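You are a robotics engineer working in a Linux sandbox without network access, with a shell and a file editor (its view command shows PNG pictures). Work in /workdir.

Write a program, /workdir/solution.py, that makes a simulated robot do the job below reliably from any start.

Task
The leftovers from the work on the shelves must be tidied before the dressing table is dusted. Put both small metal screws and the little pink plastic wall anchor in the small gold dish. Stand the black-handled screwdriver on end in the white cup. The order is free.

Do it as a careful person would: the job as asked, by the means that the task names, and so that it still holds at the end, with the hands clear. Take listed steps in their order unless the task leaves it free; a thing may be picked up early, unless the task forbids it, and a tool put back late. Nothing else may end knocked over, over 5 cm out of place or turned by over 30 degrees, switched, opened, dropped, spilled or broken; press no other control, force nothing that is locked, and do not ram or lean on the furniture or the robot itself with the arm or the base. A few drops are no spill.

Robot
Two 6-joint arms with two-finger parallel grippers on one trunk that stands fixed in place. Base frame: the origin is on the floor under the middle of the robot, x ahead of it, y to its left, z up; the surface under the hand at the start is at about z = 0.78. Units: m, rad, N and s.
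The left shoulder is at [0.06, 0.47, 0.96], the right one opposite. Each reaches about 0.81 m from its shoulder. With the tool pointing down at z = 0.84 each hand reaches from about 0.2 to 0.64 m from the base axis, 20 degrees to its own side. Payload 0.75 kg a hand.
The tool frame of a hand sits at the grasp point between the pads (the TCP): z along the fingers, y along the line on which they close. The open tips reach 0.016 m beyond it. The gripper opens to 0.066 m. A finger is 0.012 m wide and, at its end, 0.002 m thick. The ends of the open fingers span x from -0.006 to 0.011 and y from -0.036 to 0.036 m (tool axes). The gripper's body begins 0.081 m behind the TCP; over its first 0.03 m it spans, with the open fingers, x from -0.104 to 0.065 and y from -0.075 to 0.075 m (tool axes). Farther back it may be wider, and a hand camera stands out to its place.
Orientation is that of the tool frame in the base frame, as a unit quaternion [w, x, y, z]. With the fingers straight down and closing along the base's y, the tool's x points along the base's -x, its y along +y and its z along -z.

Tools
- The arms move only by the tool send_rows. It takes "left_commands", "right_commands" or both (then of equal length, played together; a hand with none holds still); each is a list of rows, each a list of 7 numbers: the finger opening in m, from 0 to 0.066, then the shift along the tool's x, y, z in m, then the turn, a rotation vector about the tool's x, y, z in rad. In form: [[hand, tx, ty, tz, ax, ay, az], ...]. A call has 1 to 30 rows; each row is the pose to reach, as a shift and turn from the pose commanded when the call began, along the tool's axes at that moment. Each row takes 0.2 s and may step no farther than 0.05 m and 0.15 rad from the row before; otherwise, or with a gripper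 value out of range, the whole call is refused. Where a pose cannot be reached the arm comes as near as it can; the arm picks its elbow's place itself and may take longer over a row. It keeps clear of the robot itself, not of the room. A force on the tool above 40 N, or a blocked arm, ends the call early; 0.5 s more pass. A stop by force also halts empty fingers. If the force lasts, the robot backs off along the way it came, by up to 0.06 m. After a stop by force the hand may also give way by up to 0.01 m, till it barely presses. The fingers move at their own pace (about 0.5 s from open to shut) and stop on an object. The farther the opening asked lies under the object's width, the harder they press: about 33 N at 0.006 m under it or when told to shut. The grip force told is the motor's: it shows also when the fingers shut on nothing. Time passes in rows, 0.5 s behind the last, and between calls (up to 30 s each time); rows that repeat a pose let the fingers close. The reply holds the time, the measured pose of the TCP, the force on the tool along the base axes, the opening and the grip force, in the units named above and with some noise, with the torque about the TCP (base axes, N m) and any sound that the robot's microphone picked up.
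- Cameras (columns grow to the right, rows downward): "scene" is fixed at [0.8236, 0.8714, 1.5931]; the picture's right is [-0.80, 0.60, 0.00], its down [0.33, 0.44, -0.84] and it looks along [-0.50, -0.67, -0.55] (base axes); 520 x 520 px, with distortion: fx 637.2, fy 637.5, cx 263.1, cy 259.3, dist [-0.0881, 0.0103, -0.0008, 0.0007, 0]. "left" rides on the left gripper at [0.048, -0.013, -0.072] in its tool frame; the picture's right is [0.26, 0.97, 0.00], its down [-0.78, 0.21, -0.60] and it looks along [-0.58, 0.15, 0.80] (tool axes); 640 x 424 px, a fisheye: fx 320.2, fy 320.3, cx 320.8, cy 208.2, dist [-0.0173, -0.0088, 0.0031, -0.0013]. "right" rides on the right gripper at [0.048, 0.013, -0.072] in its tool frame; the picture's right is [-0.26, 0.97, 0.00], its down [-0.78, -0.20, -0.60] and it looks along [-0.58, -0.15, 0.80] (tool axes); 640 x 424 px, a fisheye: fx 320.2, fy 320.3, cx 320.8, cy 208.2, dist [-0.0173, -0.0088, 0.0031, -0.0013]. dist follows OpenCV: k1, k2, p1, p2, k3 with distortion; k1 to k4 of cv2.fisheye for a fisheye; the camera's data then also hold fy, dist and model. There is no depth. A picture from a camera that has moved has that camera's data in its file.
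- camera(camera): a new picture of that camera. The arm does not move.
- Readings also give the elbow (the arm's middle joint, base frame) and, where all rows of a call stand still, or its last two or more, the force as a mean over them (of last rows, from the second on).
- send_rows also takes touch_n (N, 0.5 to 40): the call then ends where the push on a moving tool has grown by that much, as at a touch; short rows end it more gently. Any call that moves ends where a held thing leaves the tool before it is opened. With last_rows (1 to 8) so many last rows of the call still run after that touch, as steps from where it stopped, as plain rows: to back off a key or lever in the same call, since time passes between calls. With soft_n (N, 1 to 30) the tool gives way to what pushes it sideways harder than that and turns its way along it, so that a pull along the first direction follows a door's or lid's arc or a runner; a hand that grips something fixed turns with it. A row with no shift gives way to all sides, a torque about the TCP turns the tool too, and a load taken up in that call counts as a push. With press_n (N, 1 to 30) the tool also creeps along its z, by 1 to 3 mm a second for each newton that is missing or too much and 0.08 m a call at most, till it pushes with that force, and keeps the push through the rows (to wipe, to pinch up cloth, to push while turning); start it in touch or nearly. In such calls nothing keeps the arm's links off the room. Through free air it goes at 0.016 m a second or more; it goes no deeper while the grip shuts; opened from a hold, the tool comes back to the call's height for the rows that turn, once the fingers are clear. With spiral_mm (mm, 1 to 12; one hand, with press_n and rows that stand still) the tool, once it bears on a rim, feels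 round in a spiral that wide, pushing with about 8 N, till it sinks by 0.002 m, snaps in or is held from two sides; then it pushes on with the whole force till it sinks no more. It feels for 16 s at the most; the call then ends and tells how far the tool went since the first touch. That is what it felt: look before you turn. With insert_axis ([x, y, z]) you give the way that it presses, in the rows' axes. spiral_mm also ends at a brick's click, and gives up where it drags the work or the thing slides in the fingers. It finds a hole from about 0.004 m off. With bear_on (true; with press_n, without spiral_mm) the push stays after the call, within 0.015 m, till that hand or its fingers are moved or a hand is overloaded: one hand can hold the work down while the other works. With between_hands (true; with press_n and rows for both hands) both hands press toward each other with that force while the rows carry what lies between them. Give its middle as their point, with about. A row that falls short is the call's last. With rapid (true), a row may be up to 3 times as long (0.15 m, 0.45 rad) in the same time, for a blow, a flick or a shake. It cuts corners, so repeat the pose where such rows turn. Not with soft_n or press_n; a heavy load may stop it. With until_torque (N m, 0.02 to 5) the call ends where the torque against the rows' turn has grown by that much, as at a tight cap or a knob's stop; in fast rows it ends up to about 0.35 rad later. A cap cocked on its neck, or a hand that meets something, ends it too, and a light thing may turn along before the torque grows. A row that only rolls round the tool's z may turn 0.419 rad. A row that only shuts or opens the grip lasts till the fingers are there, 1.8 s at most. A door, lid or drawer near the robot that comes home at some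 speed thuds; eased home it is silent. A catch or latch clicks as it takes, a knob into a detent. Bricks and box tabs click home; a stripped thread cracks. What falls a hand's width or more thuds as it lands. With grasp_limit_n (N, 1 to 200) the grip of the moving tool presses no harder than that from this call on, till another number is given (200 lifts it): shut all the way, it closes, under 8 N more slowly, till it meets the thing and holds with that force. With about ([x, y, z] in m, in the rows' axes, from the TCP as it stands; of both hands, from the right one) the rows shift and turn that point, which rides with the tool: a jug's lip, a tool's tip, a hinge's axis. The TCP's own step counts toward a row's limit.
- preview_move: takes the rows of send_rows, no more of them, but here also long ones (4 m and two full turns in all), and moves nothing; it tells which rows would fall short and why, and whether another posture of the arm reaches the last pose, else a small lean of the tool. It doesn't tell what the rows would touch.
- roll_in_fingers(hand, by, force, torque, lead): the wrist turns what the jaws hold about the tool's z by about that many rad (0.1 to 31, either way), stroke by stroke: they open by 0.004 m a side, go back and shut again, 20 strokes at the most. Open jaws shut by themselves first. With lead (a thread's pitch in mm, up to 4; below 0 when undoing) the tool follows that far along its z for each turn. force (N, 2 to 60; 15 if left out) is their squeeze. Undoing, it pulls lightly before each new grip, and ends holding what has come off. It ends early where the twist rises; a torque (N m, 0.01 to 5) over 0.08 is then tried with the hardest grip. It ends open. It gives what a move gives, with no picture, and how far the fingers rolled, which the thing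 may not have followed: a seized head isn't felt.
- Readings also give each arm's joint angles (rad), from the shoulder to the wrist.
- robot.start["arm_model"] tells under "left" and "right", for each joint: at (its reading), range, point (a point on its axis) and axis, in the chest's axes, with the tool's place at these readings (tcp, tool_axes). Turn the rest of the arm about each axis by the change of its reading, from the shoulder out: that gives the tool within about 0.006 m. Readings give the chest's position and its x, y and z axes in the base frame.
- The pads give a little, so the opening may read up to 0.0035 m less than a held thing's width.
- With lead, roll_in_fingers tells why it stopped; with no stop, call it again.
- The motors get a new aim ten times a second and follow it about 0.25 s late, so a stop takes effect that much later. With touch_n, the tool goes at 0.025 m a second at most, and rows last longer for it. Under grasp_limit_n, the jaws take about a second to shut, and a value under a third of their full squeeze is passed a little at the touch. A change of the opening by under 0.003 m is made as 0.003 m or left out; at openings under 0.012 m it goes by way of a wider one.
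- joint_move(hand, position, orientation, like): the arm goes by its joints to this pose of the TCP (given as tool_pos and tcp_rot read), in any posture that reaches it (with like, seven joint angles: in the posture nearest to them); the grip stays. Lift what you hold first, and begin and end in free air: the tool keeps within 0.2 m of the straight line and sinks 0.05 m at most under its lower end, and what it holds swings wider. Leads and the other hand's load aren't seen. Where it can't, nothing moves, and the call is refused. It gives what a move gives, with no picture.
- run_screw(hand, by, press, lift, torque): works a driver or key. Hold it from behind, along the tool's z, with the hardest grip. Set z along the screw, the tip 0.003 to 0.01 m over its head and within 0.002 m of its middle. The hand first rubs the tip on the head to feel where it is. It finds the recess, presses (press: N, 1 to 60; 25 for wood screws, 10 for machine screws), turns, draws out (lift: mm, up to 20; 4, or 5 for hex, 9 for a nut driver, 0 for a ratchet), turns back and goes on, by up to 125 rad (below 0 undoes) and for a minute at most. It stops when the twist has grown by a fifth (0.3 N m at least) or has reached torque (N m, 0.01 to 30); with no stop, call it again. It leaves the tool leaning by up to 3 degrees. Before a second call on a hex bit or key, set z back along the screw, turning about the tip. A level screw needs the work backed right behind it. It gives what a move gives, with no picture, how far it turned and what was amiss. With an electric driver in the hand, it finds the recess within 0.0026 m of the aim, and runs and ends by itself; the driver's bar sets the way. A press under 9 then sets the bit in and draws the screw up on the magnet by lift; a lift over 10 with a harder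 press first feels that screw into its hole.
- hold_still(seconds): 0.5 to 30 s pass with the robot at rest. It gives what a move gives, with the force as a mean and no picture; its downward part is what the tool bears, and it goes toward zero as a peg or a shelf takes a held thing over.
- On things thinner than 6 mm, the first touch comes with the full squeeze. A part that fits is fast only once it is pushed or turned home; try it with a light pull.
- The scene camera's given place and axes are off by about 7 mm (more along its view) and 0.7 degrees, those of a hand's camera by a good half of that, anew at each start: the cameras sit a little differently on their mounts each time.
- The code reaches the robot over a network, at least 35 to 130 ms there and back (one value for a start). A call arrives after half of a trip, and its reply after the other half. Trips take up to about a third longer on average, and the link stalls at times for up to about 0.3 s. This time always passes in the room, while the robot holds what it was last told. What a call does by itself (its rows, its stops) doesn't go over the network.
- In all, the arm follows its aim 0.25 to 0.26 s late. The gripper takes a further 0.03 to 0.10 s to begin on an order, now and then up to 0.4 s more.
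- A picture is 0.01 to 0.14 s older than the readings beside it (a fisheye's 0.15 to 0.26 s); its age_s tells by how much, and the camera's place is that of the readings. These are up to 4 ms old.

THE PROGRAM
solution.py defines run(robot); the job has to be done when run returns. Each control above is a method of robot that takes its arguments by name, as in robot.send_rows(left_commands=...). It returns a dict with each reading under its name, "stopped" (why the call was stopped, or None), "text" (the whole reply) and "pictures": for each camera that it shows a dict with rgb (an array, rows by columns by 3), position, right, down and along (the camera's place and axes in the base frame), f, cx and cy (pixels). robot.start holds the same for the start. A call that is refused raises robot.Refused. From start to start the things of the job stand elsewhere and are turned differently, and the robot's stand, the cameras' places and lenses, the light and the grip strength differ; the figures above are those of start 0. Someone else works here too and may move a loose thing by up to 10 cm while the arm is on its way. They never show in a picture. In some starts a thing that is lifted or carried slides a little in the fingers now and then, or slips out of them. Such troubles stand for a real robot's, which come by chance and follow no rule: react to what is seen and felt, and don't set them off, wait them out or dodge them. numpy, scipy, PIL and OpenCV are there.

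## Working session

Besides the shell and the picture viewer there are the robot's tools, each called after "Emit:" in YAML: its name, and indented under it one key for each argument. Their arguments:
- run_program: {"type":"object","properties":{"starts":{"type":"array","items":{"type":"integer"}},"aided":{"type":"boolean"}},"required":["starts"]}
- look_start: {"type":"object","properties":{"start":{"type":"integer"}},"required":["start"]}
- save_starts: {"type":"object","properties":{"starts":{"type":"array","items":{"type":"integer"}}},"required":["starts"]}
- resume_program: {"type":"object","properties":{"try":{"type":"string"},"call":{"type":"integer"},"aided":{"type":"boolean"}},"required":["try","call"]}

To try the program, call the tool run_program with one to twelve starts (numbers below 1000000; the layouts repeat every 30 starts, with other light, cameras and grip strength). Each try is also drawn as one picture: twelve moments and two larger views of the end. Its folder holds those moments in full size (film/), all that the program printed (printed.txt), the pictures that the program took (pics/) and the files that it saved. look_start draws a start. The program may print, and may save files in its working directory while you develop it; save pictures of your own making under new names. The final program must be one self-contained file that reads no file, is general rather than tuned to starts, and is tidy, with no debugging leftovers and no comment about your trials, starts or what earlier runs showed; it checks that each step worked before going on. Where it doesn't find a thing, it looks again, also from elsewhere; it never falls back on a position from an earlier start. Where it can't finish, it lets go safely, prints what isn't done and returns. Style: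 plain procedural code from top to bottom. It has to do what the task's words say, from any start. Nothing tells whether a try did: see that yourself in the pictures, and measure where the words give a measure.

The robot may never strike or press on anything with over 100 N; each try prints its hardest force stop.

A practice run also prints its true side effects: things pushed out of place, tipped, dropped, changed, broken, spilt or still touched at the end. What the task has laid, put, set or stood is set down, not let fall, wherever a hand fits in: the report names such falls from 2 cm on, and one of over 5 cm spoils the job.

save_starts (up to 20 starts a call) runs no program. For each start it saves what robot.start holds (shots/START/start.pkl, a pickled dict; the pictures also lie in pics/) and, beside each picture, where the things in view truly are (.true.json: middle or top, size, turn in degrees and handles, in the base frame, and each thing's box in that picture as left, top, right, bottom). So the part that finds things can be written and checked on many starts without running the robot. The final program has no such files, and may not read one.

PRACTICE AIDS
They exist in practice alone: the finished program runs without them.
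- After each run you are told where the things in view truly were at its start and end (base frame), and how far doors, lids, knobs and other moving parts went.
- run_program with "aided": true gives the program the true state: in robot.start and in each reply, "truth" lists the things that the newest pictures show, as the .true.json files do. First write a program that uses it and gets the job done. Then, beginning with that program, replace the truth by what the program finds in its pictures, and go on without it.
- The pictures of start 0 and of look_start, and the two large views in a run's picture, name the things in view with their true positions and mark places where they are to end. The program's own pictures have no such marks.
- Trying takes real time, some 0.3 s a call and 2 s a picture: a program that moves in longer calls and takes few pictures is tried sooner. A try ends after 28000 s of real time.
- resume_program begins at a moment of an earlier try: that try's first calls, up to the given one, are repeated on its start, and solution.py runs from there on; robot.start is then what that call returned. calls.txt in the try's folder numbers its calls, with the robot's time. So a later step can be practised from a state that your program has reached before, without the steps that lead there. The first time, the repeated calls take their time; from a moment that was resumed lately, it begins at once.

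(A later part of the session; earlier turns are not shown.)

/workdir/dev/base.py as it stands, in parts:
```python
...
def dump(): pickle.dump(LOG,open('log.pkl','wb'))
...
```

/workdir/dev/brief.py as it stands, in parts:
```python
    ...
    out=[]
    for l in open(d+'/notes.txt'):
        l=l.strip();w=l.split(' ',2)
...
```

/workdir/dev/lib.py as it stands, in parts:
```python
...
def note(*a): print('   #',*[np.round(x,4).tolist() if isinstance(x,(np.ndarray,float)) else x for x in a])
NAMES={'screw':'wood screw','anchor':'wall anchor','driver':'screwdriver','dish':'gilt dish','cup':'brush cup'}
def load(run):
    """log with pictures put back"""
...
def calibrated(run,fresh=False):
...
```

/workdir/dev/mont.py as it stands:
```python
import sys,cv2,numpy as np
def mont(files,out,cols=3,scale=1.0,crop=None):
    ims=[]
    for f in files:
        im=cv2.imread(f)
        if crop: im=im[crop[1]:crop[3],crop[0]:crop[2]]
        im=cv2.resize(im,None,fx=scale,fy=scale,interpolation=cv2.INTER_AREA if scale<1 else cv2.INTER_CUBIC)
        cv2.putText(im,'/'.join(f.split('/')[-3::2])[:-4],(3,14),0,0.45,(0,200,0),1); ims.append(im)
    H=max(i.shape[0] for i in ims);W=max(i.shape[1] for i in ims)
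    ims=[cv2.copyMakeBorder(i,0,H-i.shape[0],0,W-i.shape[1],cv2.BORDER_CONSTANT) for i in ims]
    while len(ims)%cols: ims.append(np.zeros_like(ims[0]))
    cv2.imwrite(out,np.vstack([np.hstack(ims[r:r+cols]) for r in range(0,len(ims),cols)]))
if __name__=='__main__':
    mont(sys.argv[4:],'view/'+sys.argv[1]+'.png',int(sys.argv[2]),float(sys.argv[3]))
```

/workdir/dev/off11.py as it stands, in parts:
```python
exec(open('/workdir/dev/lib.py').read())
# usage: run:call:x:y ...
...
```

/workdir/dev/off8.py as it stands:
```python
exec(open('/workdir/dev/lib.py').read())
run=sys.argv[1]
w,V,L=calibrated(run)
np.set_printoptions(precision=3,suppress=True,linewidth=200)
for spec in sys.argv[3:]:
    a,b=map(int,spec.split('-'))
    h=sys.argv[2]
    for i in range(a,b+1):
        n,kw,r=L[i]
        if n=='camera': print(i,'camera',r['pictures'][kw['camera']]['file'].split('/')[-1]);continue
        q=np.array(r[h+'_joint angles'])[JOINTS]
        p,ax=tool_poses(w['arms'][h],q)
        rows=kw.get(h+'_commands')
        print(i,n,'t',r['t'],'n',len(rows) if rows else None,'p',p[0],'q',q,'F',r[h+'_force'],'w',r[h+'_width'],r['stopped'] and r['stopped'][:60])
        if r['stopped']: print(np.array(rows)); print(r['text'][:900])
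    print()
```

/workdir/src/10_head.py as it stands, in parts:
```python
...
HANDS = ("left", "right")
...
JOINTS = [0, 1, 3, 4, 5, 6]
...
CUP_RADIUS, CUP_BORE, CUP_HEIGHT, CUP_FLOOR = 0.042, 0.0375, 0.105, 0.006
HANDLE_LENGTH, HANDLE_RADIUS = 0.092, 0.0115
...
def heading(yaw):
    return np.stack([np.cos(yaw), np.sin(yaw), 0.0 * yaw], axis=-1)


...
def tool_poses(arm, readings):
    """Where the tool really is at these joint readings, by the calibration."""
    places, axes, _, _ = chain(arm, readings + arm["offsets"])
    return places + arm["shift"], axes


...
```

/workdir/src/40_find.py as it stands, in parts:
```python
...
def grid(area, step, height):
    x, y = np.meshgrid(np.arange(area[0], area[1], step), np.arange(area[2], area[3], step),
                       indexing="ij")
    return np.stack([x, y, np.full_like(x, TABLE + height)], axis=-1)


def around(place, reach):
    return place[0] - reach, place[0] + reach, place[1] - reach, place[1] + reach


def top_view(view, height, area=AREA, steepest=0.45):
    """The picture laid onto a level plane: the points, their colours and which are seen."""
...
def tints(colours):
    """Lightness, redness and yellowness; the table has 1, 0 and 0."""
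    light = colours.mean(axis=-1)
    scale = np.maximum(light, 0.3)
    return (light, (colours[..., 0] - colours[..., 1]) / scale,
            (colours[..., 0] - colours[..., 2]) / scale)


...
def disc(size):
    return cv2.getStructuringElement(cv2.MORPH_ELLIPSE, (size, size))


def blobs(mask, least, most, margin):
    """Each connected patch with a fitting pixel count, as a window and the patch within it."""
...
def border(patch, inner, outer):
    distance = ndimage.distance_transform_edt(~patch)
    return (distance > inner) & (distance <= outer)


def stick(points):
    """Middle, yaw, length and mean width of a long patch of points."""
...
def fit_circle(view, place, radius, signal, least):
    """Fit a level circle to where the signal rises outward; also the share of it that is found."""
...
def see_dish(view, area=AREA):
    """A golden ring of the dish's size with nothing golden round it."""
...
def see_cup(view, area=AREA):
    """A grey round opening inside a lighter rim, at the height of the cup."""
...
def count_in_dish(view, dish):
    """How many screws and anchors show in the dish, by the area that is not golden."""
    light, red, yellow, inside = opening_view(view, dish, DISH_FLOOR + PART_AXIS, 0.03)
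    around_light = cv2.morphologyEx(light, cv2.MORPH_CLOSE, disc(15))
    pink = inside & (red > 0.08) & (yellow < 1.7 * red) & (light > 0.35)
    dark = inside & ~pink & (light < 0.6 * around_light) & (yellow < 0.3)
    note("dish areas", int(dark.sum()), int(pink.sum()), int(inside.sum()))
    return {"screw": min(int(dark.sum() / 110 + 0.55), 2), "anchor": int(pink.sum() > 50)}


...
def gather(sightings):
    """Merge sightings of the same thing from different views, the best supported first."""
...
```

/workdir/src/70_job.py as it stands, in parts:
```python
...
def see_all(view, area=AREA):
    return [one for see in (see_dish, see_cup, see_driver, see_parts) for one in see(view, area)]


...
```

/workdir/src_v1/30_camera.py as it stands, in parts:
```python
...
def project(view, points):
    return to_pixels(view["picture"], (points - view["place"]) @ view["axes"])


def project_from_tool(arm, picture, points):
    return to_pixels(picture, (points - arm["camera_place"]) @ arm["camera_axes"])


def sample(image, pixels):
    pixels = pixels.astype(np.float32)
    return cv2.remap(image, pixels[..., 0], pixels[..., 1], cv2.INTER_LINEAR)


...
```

View /workdir/runs/010_start67/film.png

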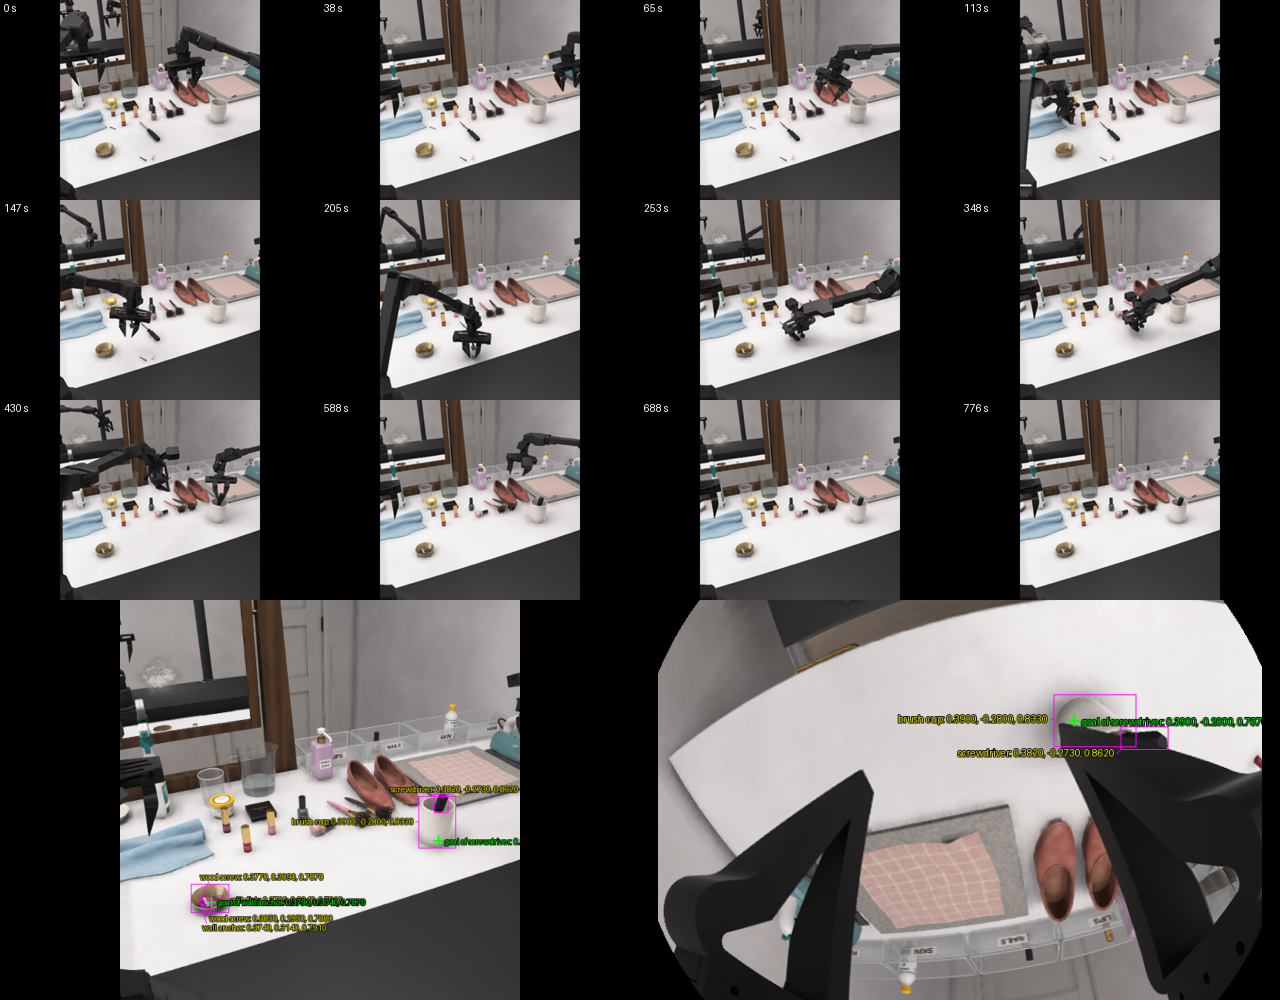

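```bash
cd /workdir && python dev/mont.py a 3 0.8 runs/010_start67/pics/{213,240,244,277,284,332}_right.png; python dev/off8.py 010_start67 right 210-214 234-241 | cut -c1-210 | grep -v -E '^(left|right|chest|t:|stops|\[| \[)' ; python dev/off8.py 010_start67 left 214-222 | cut -c1-200; python - <<'EOF'
import pickle
L=[e for e in pickle.load(open('/workdir/runs/010_start67/log.pkl','rb')) if e[0]!='note']
print(L[220][2]['text'][-500:])
for i,(n,k,r) in enumerate(L):
    if n=='camera' and 176<i<330:
        print(i,[(t['name'],t['centre']) for t in r.get('truth',[]) if t['name'] in('nail polish','screwdriver','makeup brush')])
EOF
```

```text
   # calibrated 1473 [[13.0, 3.0, 8.0, -30.0, -32.0, 11.0], [2.0, 6.0, -10.0, -23.0, 21.0, -5.0]]
210 send_rows t 272.5 n 3 p [0.386 0.072 0.8  ] q [ 1.159  1.002  0.909 -0.501  0.963  1.21 ] F [-3.3, -0.8, 8.8] w 0.0227 None
211 send_rows t 273.9 n 4 p [0.388 0.064 0.812] q [ 1.15   0.977  0.909 -0.48   1.007  1.178] F [-1.1, -1.3, -9.8] w 0.0227 None
212 hold_still t 274.9 n None p [0.389 0.064 0.813] q [ 1.148  0.976  0.908 -0.48   1.009  1.178] F [-1.7, -0.8, -8.7] w 0.0227 None
213 camera 244_right.png
214 send_rows t 276.1 n None p [0.389 0.064 0.814] q [ 1.148  0.976  0.906 -0.48   1.009  1.178] F [-0.1, 1.2, -9.0] w 0.0227 None

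234 send_rows t 300.3 n None p [0.39  0.067 0.824] q [ 1.148  0.962  0.901 -0.478  1.012  1.176] F [4.0, 8.8, -4.8] w 0.0227 None
235 send_rows t 301.2 n None p [0.391 0.066 0.824] q [ 1.147  0.962  0.901 -0.478  1.012  1.176] F [3.5, 9.0, -4.6] w 0.0227 None
236 send_rows t 302.2 n None p [0.391 0.066 0.824] q [ 1.147  0.962  0.901 -0.478  1.012  1.176] F [3.4, 7.3, -5.0] w 0.0227 None
237 send_rows t 303.4 n 6 p [0.391 0.066 0.824] q [ 1.147  0.962  0.901 -0.478  1.012  1.176] F [3.6, 7.6, -4.2] w 0.0227 None
238 send_rows t 305.9 n 9 p [ 0.375 -0.077  0.888] q [ 1.08   0.541  1.456 -0.525  1.115  1.656] F [2.8, 6.2, 1.1] w 0.0 stopped in row 7 (right hand): the held thing left the tool;
heard: thud
stopped in row 7 (right hand): the held thing left the tool; the commanded pose is now the measured one
239 send_rows t 307.7 n 3 p [ 0.376 -0.078  0.888] q [ 1.08   0.541  1.457 -0.529  1.115  1.66 ] F [2.4, 5.3, 1.3] w 0.016 None
240 send_rows t 309.3 n 5 p [ 0.375 -0.077  0.932] q [ 1.08   0.492  1.382 -0.494  1.229  1.578] F [-0.6, -1.2, -9.1] w 0.016 None
241 send_rows t 313.1 n 16 p [ 0.408 -0.119  0.989] q [0.646 0.22  1.623 0.463 0.927 2.199] F [11.3, 9.4, -1.2] w 0.066 None

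214 send_rows t 276.1 n 2 p [0.25  0.418 1.099] q [ 0.25  -0.531  1.932  0.03   1.761  0.248] F [-7.7, 1.6, -10.6] w 0.0658 None
215 send_rows t 281.6 n 24 p [ 0.189 -0.098  1.101] q [ 1.515  0.445  0.993 -0.571  1.227  1.148] F [0.2, 17.8, -5.3] w 0.0658 None
216 send_rows t 282.6 n 2 p [ 0.128 -0.135  1.091] q [ 1.627  0.524  0.923 -0.618  1.182  1.227] F [1.3, 25.1, -8.1] w 0.0658 None
217 send_rows t 283.5 n 2 p [ 0.137 -0.139  1.097] q [ 1.609  0.524  0.911 -0.614  1.154  1.229] F [-1.1, -12.2, -0.9] w 0.0658 None
218 send_rows t 284.5 n 2 p [ 0.135 -0.138  1.101] q [ 1.609  0.515  0.911 -0.599  1.157  1.213] F [0.9, -0.5, -7.6] w 0.0658 None
219 send_rows t 285.5 n 6 p [ 0.134 -0.139  1.097] q [ 1.609  0.515  0.923 -0.599  1.145  1.223] F [-1.4, -9.8, 8.3] w 0.0658 None
220 send_rows t 286.5 n 6 p [ 0.134 -0.139  1.096] q [ 1.609  0.515  0.927 -0.6    1.141  1.227] F [-1.0, -7.8, 9.3] w 0.0658 None
221 send_rows t 287.4 n 6 p [ 0.134 -0.139  1.095] q [ 1.609  0.515  0.929 -0.6    1.141  1.227] F [-0.5, -7.9, 8.2] w 0.0658 None
222 send_rows t 288.4 n 6 p [ 0.134 -0.139  1.095] q [ 1.609  0.515  0.929 -0.6    1.141  1.227] F [-1.2, -6.4, 7.1] w 0.0658 None

r arm; short by 0.015 m and 0.0 rad)
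right_tool_pos: [0.3874, 0.0676, 0.8175]
right_tcp_rot: [0.249, -0.084, 0.964, 0.03]
right_force: [3.2, 7.7, -5.7]
right_ft_torque: [0.15, -0.1, 0.09]
right_width: 0.0227
right_grasp_force: 32.8
right_joint angles: [1.148, 0.969, 0.0, 0.902, -0.48, 1.011, 1.176]
right_elbow: [0.175, -0.2139, 1.0809]
left joints allow a turn about the tool's z of: [2.443, 0.0]
chest position: [0.0, 0.0001, 0.9602]
chest axes: [[1.0, 0.0, 0.0], [0.0, 1.0, 0.0], [0.0, 0.0, 1.0]]
184 [('screwdriver', [0.438, 0.083, 0.79]), ('nail polish', [0.53, 0.02, 0.805]), ('makeup brush', [0.59, -0.07, 0.796]), ('nail polish', [0.62, 0.0, 0.805]), ('makeup brush', [0.59, -0.13, 0.796])]
209 [('screwdriver', [0.438, 0.083, 0.79]), ('nail polish', [0.53, 0.02, 0.805]), ('makeup brush', [0.59, -0.07, 0.796]), ('nail polish', [0.62, 0.0, 0.805]), ('makeup brush', [0.59, -0.13, 0.796])]
213 [('screwdriver', [0.441, 0.076, 0.803]), ('nail polish', [0.53, 0.02, 0.805]), ('makeup brush', [0.59, -0.07, 0.796]), ('nail polish', [0.62, 0.0, 0.805]), ('makeup brush', [0.59, -0.13, 0.796])]
243 [('screwdriver', [0.438, -0.021, 0.79]), ('makeup brush', [0.597, -0.122, 0.792]), ('nail polish', [0.544, -0.02, 0.796]), ('makeup brush', [0.597, -0.184, 0.793]), ('nail polish', [0.62, 0.0, 0.805])]
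250 [('screwdriver', [0.438, -0.021, 0.79]), ('nail polish', [0.544, -0.02, 0.796]), ('makeup brush', [0.597, -0.122, 0.792]), ('nail polish', [0.62, 0.0, 0.805]), ('makeup brush', [0.597, -0.184, 0.793])]
267 [('screwdriver', [0.438, -0.021, 0.79]), ('nail polish', [0.544, -0.02, 0.796]), ('makeup brush', [0.597, -0.122, 0.792]), ('nail polish', [0.62, 0.0, 0.805]), ('makeup brush', [0.597, -0.184, 0.793])]
271 [('screwdriver', [0.44, -0.021, 0.813]), ('nail polish', [0.544, -0.02, 0.796]), ('makeup brush', [0.597, -0.122, 0.792]), ('nail polish', [0.62, 0.0, 0.805]), ('makeup brush', [0.597, -0.184, 0.793])]
291 [('screwdriver', [0.374, -0.163, 0.79]), ('makeup brush', [0.597, -0.122, 0.792]), ('nail polish', [0.544, -0.02, 0.796]), ('makeup brush', [0.597, -0.184, 0.793]), ('nail polish', [0.62, 0.0, 0.805])]
295 [('screwdriver', [0.374, -0.163, 0.79]), ('nail polish', [0.544, -0.02, 0.796]), ('makeup brush', [0.597, -0.122, 0.792]), ('makeup brush', [0.597, -0.184, 0.793]), ('nail polish', [0.62, 0.0, 0.805])]
315 [('screwdriver', [0.374, -0.163, 0.79]), ('makeup brush', [0.597, -0.122, 0.792]), ('nail polish', [0.544, -0.02, 0.796]), ('makeup brush', [0.597, -0.184, 0.793]), ('nail polish', [0.62, 0.0, 0.805])]
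319 [('screwdriver', [0.369, -0.169, 0.812]), ('makeup brush', [0.597, -0.122, 0.792]), ('nail polish', [0.544, -0.02, 0.796]), ('makeup brush', [0.597, -0.184, 0.793]), ('nail polish', [0.62, 0.0, 0.805])]
322 [('screwdriver', [0.37, -0.168, 0.814]), ('makeup brush', [0.597, -0.122, 0.792]), ('nail polish', [0.544, -0.02, 0.796]), ('makeup brush', [0.597, -0.184, 0.793]), ('nail polish', [0.62, 0.0, 0.805])]
325 [('screwdriver', [0.37, -0.168, 0.815]), ('makeup brush', [0.597, -0.122, 0.792]), ('nail polish', [0.544, -0.02, 0.796]), ('makeup brush', [0.597, -0.184, 0.793]), ('nail polish', [0.62, 0.0, 0.805])]
329 [('screwdriver', [0.365, -0.262, 1.006]), ('nail polish', [0.544, -0.02, 0.796]), ('makeup brush', [0.597, -0.184, 0.793]), ('nail polish', [0.62, 0.0, 0.805]), ('makeup brush', [0.597, -0.122, 0.792])]
```

View /workdir/view/a.png

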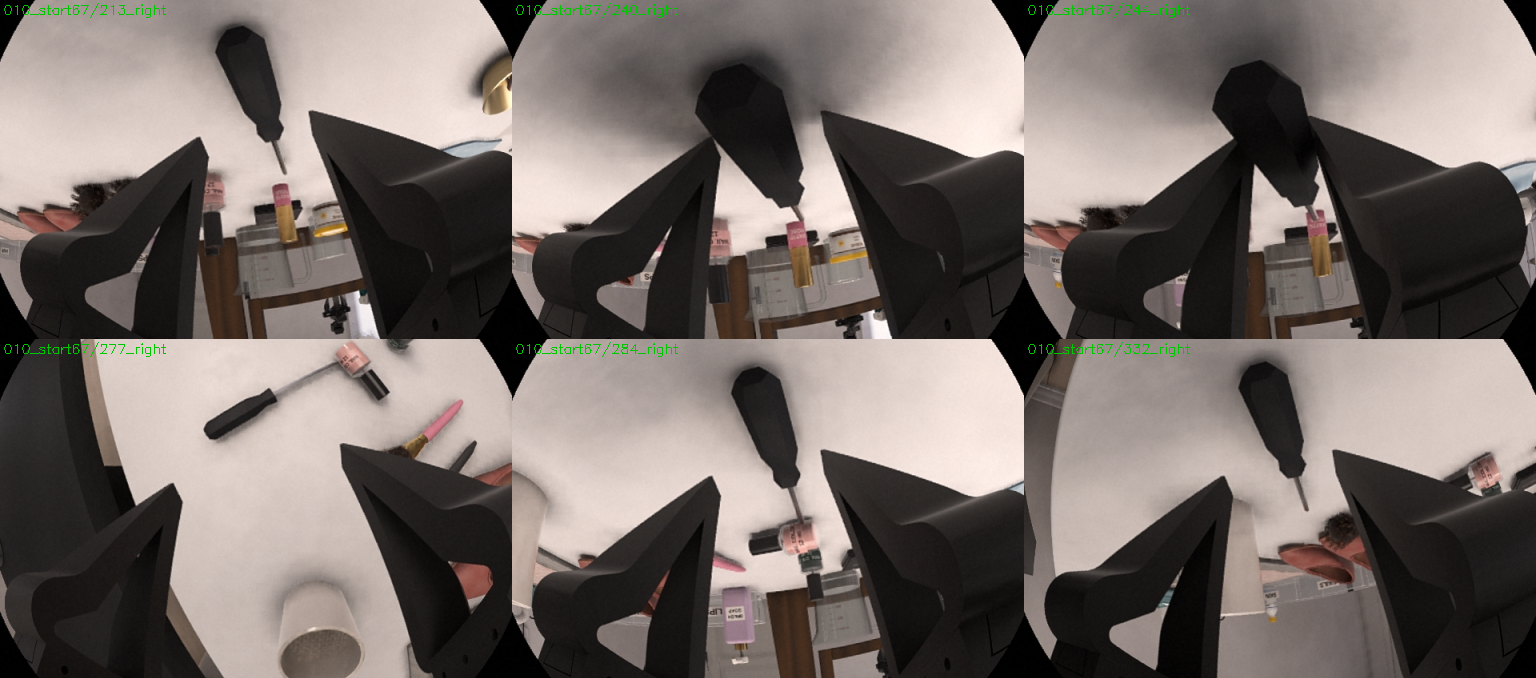

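```bash
cd /workdir && cat > dev/off12.py <<'EOF'
exec(open('/workdir/dev/lib.py').read())
def note(*a): pass
for d in sorted(glob.glob('/workdir/runs/'+sys.argv[1]+'*')):
    run=d.split('/')[-1];w,V,L=calibrated(run);out=[];ref={}
    for i,(n,kw,r) in enumerate(L):
        if 'left_width' in r:
            last=r
            for h in HANDS:
                if r[h+'_grasp_force']<15 or r[h+'_width']<0.001: ref.pop(h,None)
        if n!='camera': continue
        for h in HANDS:
            if last[h+'_grasp_force']<15 or last[h+'_width']<0.001: continue
            p,R=tool_poses(w['arms'][h],np.array(last[h+'_joint angles'])[JOINTS])
            c=[(t['name'],(np.array(t['centre'])-p[0])@R[0]) for t in r['truth'] if t['name'] in('screwdriver','wood screw','wall anchor')]
            c=[x for x in c if (x[0]=='screwdriver')==(last[h+'_width']>0.012) and np.linalg.norm(x[1])<0.1]
            if not c: continue
            nm,v=min(c,key=lambda x:np.linalg.norm(x[1]))
            if h not in ref: ref[h]=v;out.append(f'| {i} {nm[-6:]} {np.round(v*1000).astype(int).tolist()}')
            elif np.abs(v-ref[h]).max()>0.003: out.append(f'{i}:{np.round((v-ref[h])*1000).astype(int).tolist()}')
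    print(run,' '.join(out).replace(', ',','))
EOF
python dev/off12.py 010
```

```text
010_start66 | 114  screw [-5,0,16] | 164  screw [5,-1,10] | 197 anchor [3,-1,11] | 249 driver [-41,-4,33] | 288 driver [-44,-3,30] | 337 driver [-46,-3,36] | 367 driver [-45,-4,36] 374:[-1,3,-1]
010_start67 | 78  screw [4,2,12] | 115  screw [3,2,14] | 158 anchor [7,2,14] | 213 driver [-42,3,35] | 271 driver [-45,2,31] | 319 driver [-44,3,35]
010_start68 | 83  screw [6,5,12] | 129  screw [9,5,11] | 181 anchor [6,-5,13] 186:[0,11,1] 198:[0,11,1] | 229 driver [-43,0,15] 243:[-6,-6,3] 246:[-6,-5,4] 259:[-6,-4,3]
010_start70 | 73  screw [1,-2,12] | 119  screw [4,-5,13] 124:[-6,3,0] 134:[-6,2,0] | 164 anchor [2,-3,14] 168:[-5,0,0] 176:[-5,0,-1] | 203 driver [-49,-4,22] | 262 driver [-46,-5,38]
010_start71 | 80  screw [1,3,15] 85:[-2,-5,0] 93:[-2,-5,-1] | 120  screw [-2,-2,12] | 159 anchor [2,-5,14] 164:[-2,3,-1] 171:[-2,3,-1] | 201 driver [-41,-2,33] 209:[-2,-1,4] 212:[-2,-1,4]
010_start72 | 78  screw [1,5,15] 83:[-2,-3,0] 91:[-1,-4,0] | 124  screw [-1,-1,14] | 162 anchor [0,-4,17] 167:[7,3,-1] 174:[7,2,-1] | 206 driver [-43,0,29] 213:[-2,6,5] 217:[-3,6,5] 233:[-4,5,3]
010_start73 | 81  screw [3,-2,14] | 118  screw [2,0,12] | 152 anchor [3,0,12] | 214 driver [-53,2,16] 238:[3,-3,-1]
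010_start74 | 72  screw [2,1,16] | 111  screw [-1,-3,14] | 149 anchor [-1,3,16] 154:[1,-4,-1] 161:[1,-5,-1] | 197 driver [-47,2,25]
010_start75 | 79  screw [3,-1,16] | 119  screw [-1,0,12] | 173 anchor [1,1,17] 177:[-1,-4,-3] 183:[1,-3,-3] | 217 driver [-47,1,37]
010_start76 | 71  screw [6,-3,12] 88:[3,0,1] | 114  screw [3,-4,13] 125:[3,1,0] | 151 anchor [5,-2,14] 157:[-4,5,2] 163:[-4,5,2] | 207 driver [-52,-5,3]
010_start77 | 80  screw [4,-1,16] | 115  screw [4,1,15] | 153 anchor [2,1,13] | 208 driver [-47,-1,12] 234:[0,-1,-5]
010_start78 | 109  screw [3,-2,13] | 136 anchor [1,2,12] | 175  screw [1,-2,12] | 221 driver [-57,-8,33] 229:[5,3,-1] 232:[5,3,0] 245:[4,3,0]
```

```bash
cd /workdir && cat > dev/dishset.py <<'EOF'
exec(open('/workdir/dev/lib.py').read())
def note(*a): pass
out=[]
for d in sorted(glob.glob('/workdir/runs/009*')+glob.glob('/workdir/runs/01*')):
    run=d.split('/')[-1]
    calls=[int(l.split()[0]) for l in open(d+'/notes.txt') if 'dish areas' in l]
    w,V,L=calibrated(run)
    for v in V:
        if v['call'] in calls:
            s=see_dish(v)
            if not s: continue
            tr=L[v['call']][2].get('truth');n=None
            if tr:
                c=[t['centre'] for t in tr if t['name']=='gilt dish'][0]
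                n=[sum(t['name']==k and np.hypot(t['centre'][0]-c[0],t['centre'][1]-c[1])<0.035 for t in tr) for k in('wood screw','wall anchor')]
            out.append((run,v['call'],n,s[0]['place'],{k:v[k] for k in('picture','place','axes','colours','usable')}))
pickle.dump(out,open('/workdir/dev/dishset.pkl','wb'))
ims=[]
for run,call,n,p,v in out:
    if n is None: continue
    pts=grid(around(p,0.042),0.0005,0.006);im=(np.clip(sample(v['colours'],project(v,pts))*200,0,255)).astype(np.uint8)[:168,:168,::-1].copy()
    cv2.putText(im,f'{run[-2:]}:{call} {n}',(0,10),0,0.38,(255,0,0));ims.append(im)
ims=ims[:45]
while len(ims)%9: ims.append(0*ims[0])
cv2.imwrite('view/a.png',np.vstack([np.hstack(ims[i:i+9]) for i in range(0,len(ims),9)]))
EOF
python dev/dishset.py
```

```text
(no output)
```

View /workdir/view/a.png

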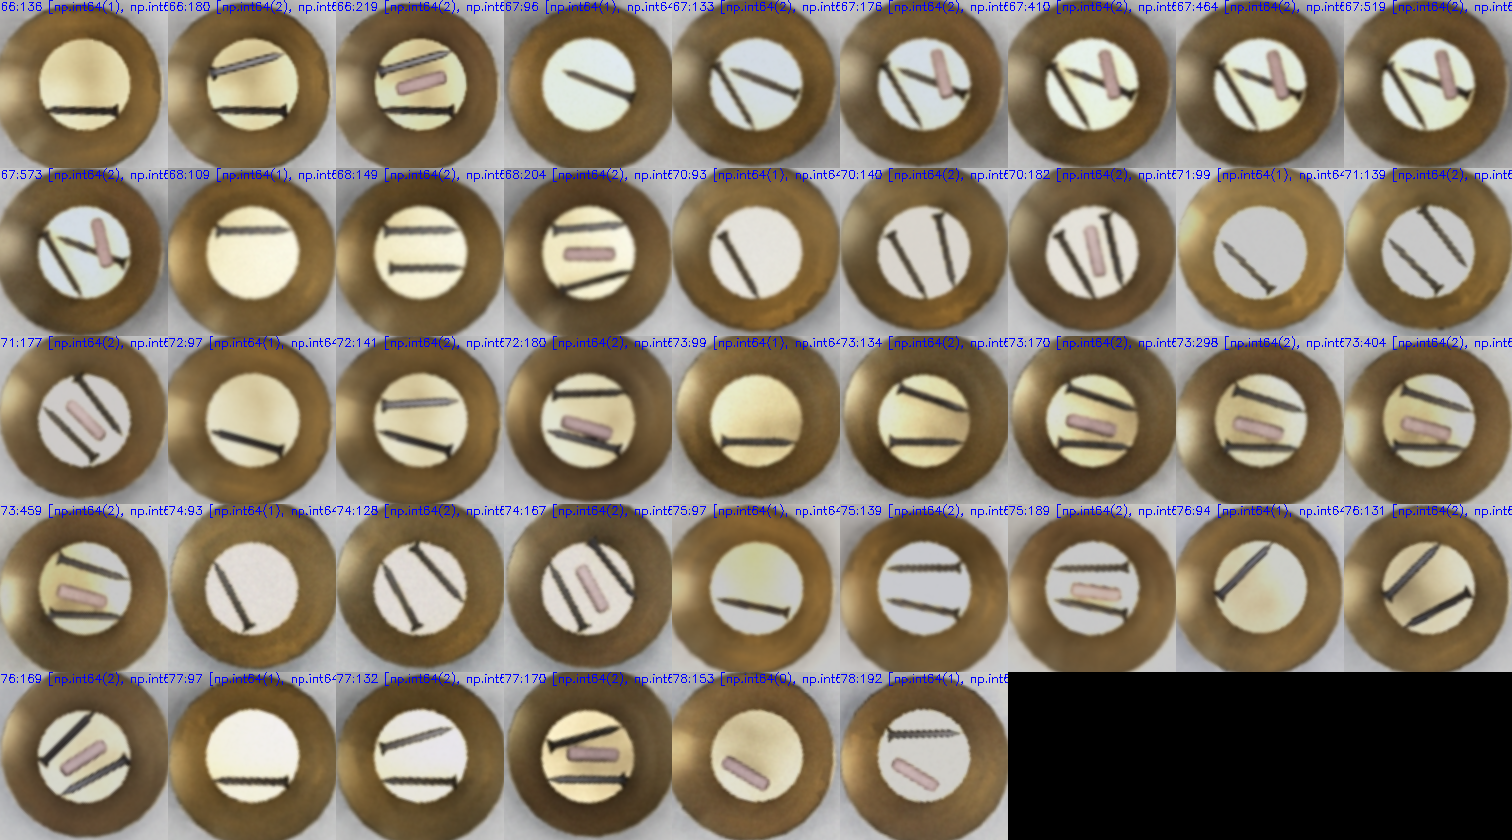

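```bash
cd /workdir && cat > dev/off13.py <<'EOF'
exec(open('/workdir/dev/lib.py').read())
S=pickle.load(open('/workdir/dev/dishset.pkl','rb'))
def lines(points):
    normals = heading(np.arange(0, np.pi, 0.06));out=[]
    for _ in range(3):
        if len(points)<3: out.append(0);continue
        across = normals @ points.T
        near = (np.abs(across[:, :, None] - across[:, None]) < 0.0011).sum(axis=2)
        angle, point = np.unravel_index(near.argmax(), near.shape)
        out.append(int(near.max()));points = points[np.abs(across[angle] - across[angle, point]) > 0.004]
    return out
for thr,yl in((0.6,0.3),(0.7,0.5),(0.7,9),(0.6,9)):
    R={0:[],1:[],2:[]}
    for run,call,n,p,v in S:
        points, colours, seen = top_view(v, 0.006, around(p, 0.045))
        inside = seen&(np.linalg.norm((points - p)[..., :2], axis=-1) < 0.028)
        light,red,yellow=tints(colours)
        around_light = cv2.morphologyEx(light, cv2.MORPH_CLOSE, disc(15))
        pink = inside & (red > 0.08) & (yellow < 1.7 * red) & (light > 0.35)
        dark = inside & ~ndimage.binary_dilation(pink) & (light < thr * around_light) & (yellow < yl)
        if n: R[n[0]].append(lines(points[dark]))
    print(thr,yl,{k:(np.min(v,axis=0).tolist(),np.max(v,axis=0).tolist()) for k,v in R.items() if v})
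EOF
python dev/off13.py
cat > dev/off14.py <<'EOF'
exec(open('/workdir/dev/lib.py').read())
def note(*a): pass
ims=[]
for d in sorted(glob.glob('/workdir/runs/'+sys.argv[1]+'*')):
    run=d.split('/')[-1];w,V,L=calibrated(run)
    for v in V:
        tr=L[v['call']][2].get('truth') or []
        for s in see_all(v):
            ok=[t for t in tr if t['name']==NAMES[s['kind']] and np.hypot(*(np.array(t['centre'])-s['place'])[:2])<(0.06 if s['kind']=='driver' else 0.02) and (s['kind']!='driver' or t['centre'][2]<0.8)]
            if ok: continue
            if min(np.linalg.norm((s['place'] - arm["points"][0])[:2]) for arm in w["arms"].values()) > 0.76: continue
            px=project(v,s['place']).astype(int);im=cv2.copyMakeBorder(v['picture']['rgb'][...,::-1],50,50,50,50,0)[px[1]:px[1]+100,px[0]:px[0]+100].copy()
            if im.shape[:2]!=(100,100): continue
            im=cv2.resize(im,(150,150));cv2.putText(im,f"{run[-2:]}:{v['call']} {s['kind']}",(0,10),0,0.42,(0,0,255));cv2.putText(im,f"{s['place'][0]:.2f},{s['place'][1]:.2f}",(0,145),0,0.42,(0,0,255));ims.append((s['kind'],im))
import collections;print(collections.Counter(k for k,i in ims))
ims=[i for k,i in sorted(ims,key=lambda x:x[0])];ims=[ims[i] for i in np.unique(np.linspace(0,len(ims)-1,60).astype(int))]
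while len(ims)%10: ims.append(0*ims[0])
cv2.imwrite('view/a.png',np.vstack([np.hstack(ims[i:i+10]) for i in range(0,len(ims),10)]))
EOF
time python dev/off14.py 010
```

```text
0.6 0.3 {0: ([0, 0, 0], [0, 0, 0]), 1: ([36, 0, 0], [96, 0, 0]), 2: ([32, 23, 0], [107, 101, 0])}
0.7 0.5 {0: ([0, 0, 0], [0, 0, 0]), 1: ([75, 0, 0], [111, 4, 0]), 2: ([79, 48, 0], [117, 105, 26])}
0.7 9 {0: ([40, 10, 0], [40, 10, 0]), 1: ([80, 12, 0], [114, 38, 25]), 2: ([83, 54, 10], [127, 112, 56])}
0.6 9 {0: ([17, 0, 0], [17, 0, 0]), 1: ([69, 0, 0], [107, 19, 0]), 2: ([77, 38, 0], [112, 101, 41])}
Counter({'driver': 92, 'screw': 80, 'cup': 27, 'anchor': 2})
real	8m45.325s
user	8m50.731s
sys	0m8.302s
```

View /workdir/view/a.png

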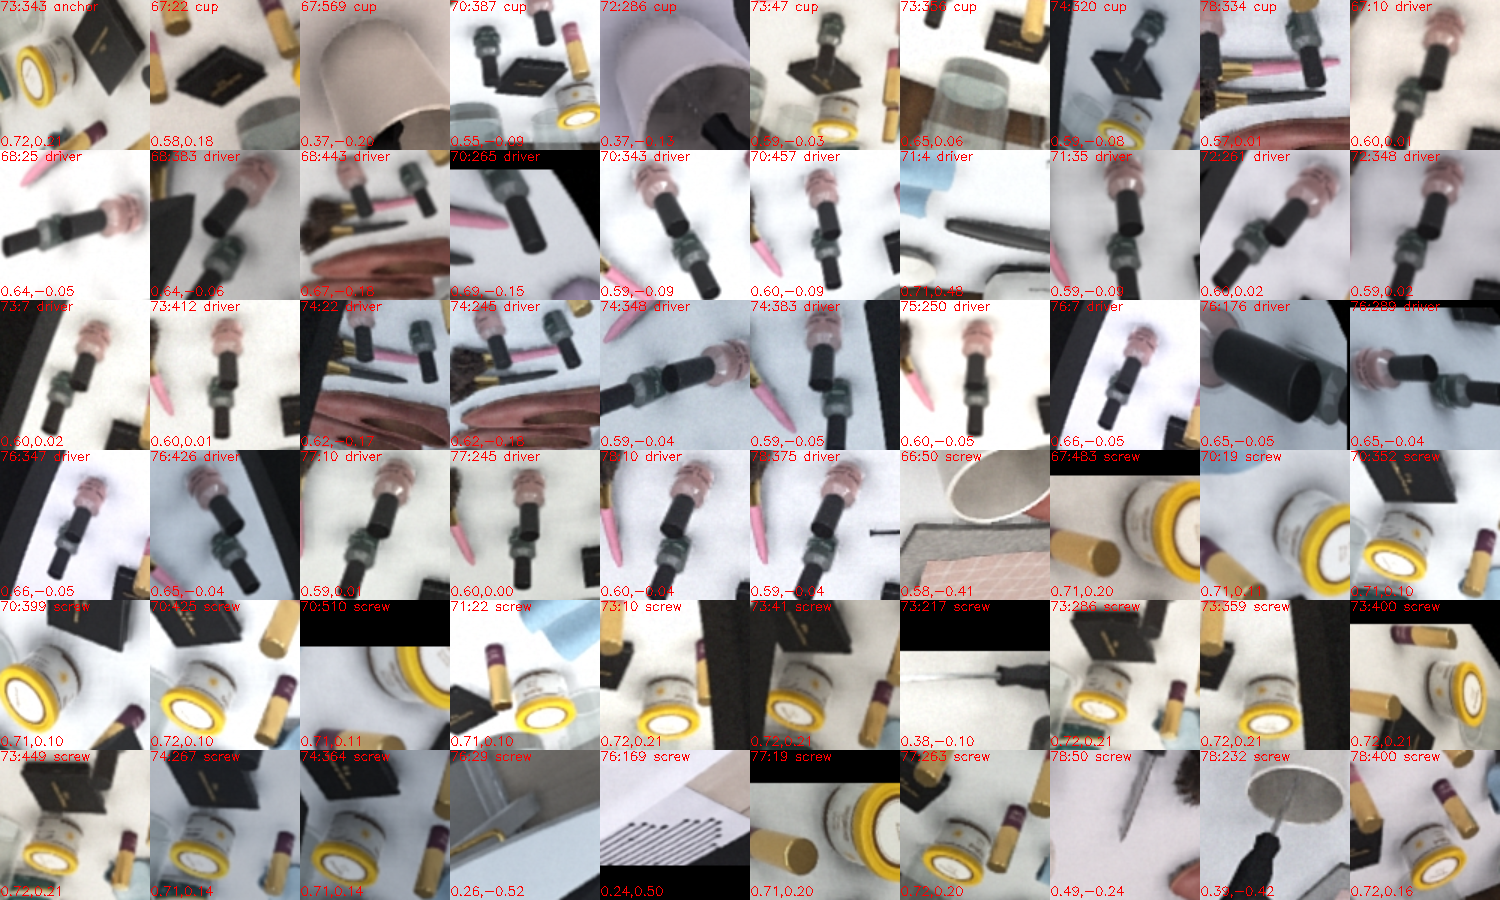

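```bash
cd /workdir && cat > dev/off10.py <<'EOF'
exec(open('/workdir/dev/lib.py').read())
ims=[]
for spec in sys.argv[1:]:
    run,call=spec.split(':');call=int(call)
    w,V,L=calibrated(run);T=[t for t in L[call][2]['truth'] if t['name']=='screwdriver'][0]
    for v in V[16:]:
        if v['call']!=call: continue
        mid=np.array(T['centre'])-heading(np.radians(T['yaw']))*0.043
        points, colours, seen = top_view(v, HANDLE_RADIUS, around(mid,0.15),0.33)
        light, red, _ = tints(colours)
        black = cv2.morphologyEx(((light < 0.36) & seen).astype(np.uint8), cv2.MORPH_OPEN, disc(9))
        for window, patch in blobs(black, 500, 9600, 10):
            place, yaw, length, width = stick(points[window][patch])
            along = (points[window][patch] - place) @ heading(yaw)
            if np.linalg.norm(place-mid)<0.05: print(run,v['call'],patch.sum(),round(length,3),round(width,4),red[window][patch].mean().round(2),seen[window][border(patch, 0, 3)].mean(),[int(np.sum(np.abs(along - side * 0.034) < 0.006)) for side in (1, -1)], (place-mid)*1000)
        ims.append(cv2.resize((np.clip(colours*200,0,255)*(0.5+0.5*seen[...,None])).astype(np.uint8)[...,::-1][:300,:300],None,fx=1,fy=1))
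cv2.imwrite('view/a.png',np.hstack(ims))
EOF
python dev/off10.py 010_start76:176 010_start77:177 010_start77:185 010_start73:183 010_start73:187
```

```text
010_start76 176 1993 0.094 0.022 -0.02 0.9954407294832827 [285, 214] [ 5.  -1.5  1.5]
010_start77 177 1968 0.093 0.022 -0.0 0.9799691833590138 [283, 204] [-0.1 -1.1  1.5]
010_start77 185 1987 0.095 0.0221 -0.01 0.9263803680981595 [286, 207] [-0.2  0.1  1.5]
010_start73 183 1770 0.09 0.0208 0.0 0.8885350318471338 [268, 193] [5.7 1.8 1.5]
010_start73 187 1841 0.09 0.0215 0.01 0.9871175523349437 [269, 192] [5.2 1.4 1.5]
```

View /workdir/view/a.png

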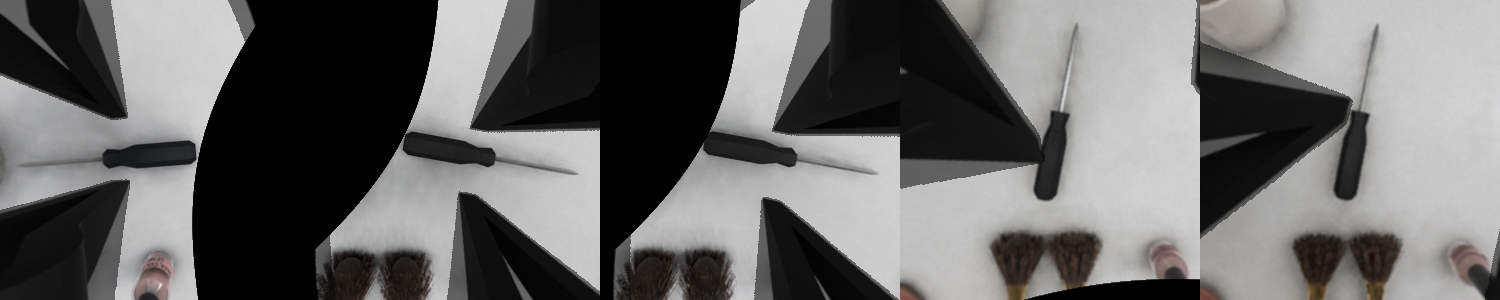

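```bash
cd /workdir && cat > dev/off15.py <<'EOF'
exec(open('/workdir/dev/lib.py').read())
def note(*a): pass
rng=np.random.default_rng(0);ims=[]
for d in sorted(glob.glob('/workdir/runs/009*')+glob.glob('/workdir/runs/008*')):
    run=d.split('/')[-1];w,V,L=calibrated(run)
    cup=[g for g in gather([s for v in V[:16] for s in see_cup(v,(0.2,0.55,-0.45,0.0))])][0]
    for v in V[16:]:
        if v['hand']!='right' or not 0.015<v['opening']<0.03: continue
        arm=w['arms']['right'];g=[l for l in open(d+'/notes.txt') if 'grasp right driver' in l][-1];p=np.radians(float(g.split('[')[1].split()[1]))
        line=np.array([0.0025,0,0.007])+np.outer(np.linspace(-0.034,0.144,15),[-np.cos(p),0,np.sin(p)])
        m=np.zeros(v['usable'].shape,np.uint8)
        for pt,px in zip(line,project_from_tool(arm,v['picture'],line)):
            cv2.circle(m,px.round().astype(int),int(320*0.015/np.linalg.norm(pt-arm['camera_place'])),1,-1)
        v['usable']=v['usable']*(1-m)
        sig=lambda c: np.log(np.maximum(c.mean(axis=-1), 0.22))
        pl,sh=fit_circle(v,cup['place'],CUP_BORE,sig,0.06)
        fs=[]
        for k in range(40):
            q=cup['place']+heading(rng.uniform(0,7))*rng.uniform(0.025,0.1);fs.append(fit_circle(v,q,CUP_BORE,sig,0.06)[1])
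        print(run,v['call'],(pl-cup['place'])*1000,round(sh,2),'false',np.round(np.sort(fs)[-3:],2).tolist())
        im=(v['picture']['rgb'][...,::-1]*(0.6+0.4*v['usable'][...,None])).astype(np.uint8)
        for q in project(v,pl+heading(np.arange(24)*np.pi/12)*CUP_BORE): cv2.circle(im,q.astype(int),1,(0,0,255),-1)
        ims.append(im[60:380,220:440])
cv2.imwrite('view/a.png',np.hstack(ims))
EOF
python dev/off15.py
```

```text
008_start39 180 [-0.6  1.4  0. ] 0.36 false [0.0, 0.0, 0.0]
009_start60 181 [0. 0. 0.] 0.0 false [0.0, 0.0, 0.0]
009_start61 233 [0. 0. 0.] 0.0 false [0.0, 0.0, 0.0]
009_start62 175 [-0.9 -0.2  0. ] 0.32 false [0.0, 0.0, 0.0]
009_start63 183 [-1.   0.9  0. ] 0.32 false [0.0, 0.0, 0.0]
009_start64 197 [-0.7 -1.   0. ] 0.39 false [0.0, 0.0, 0.0]
009_start65 203 [-0.2  1.2  0. ] 0.39 false [0.0, 0.0, 0.19]
```

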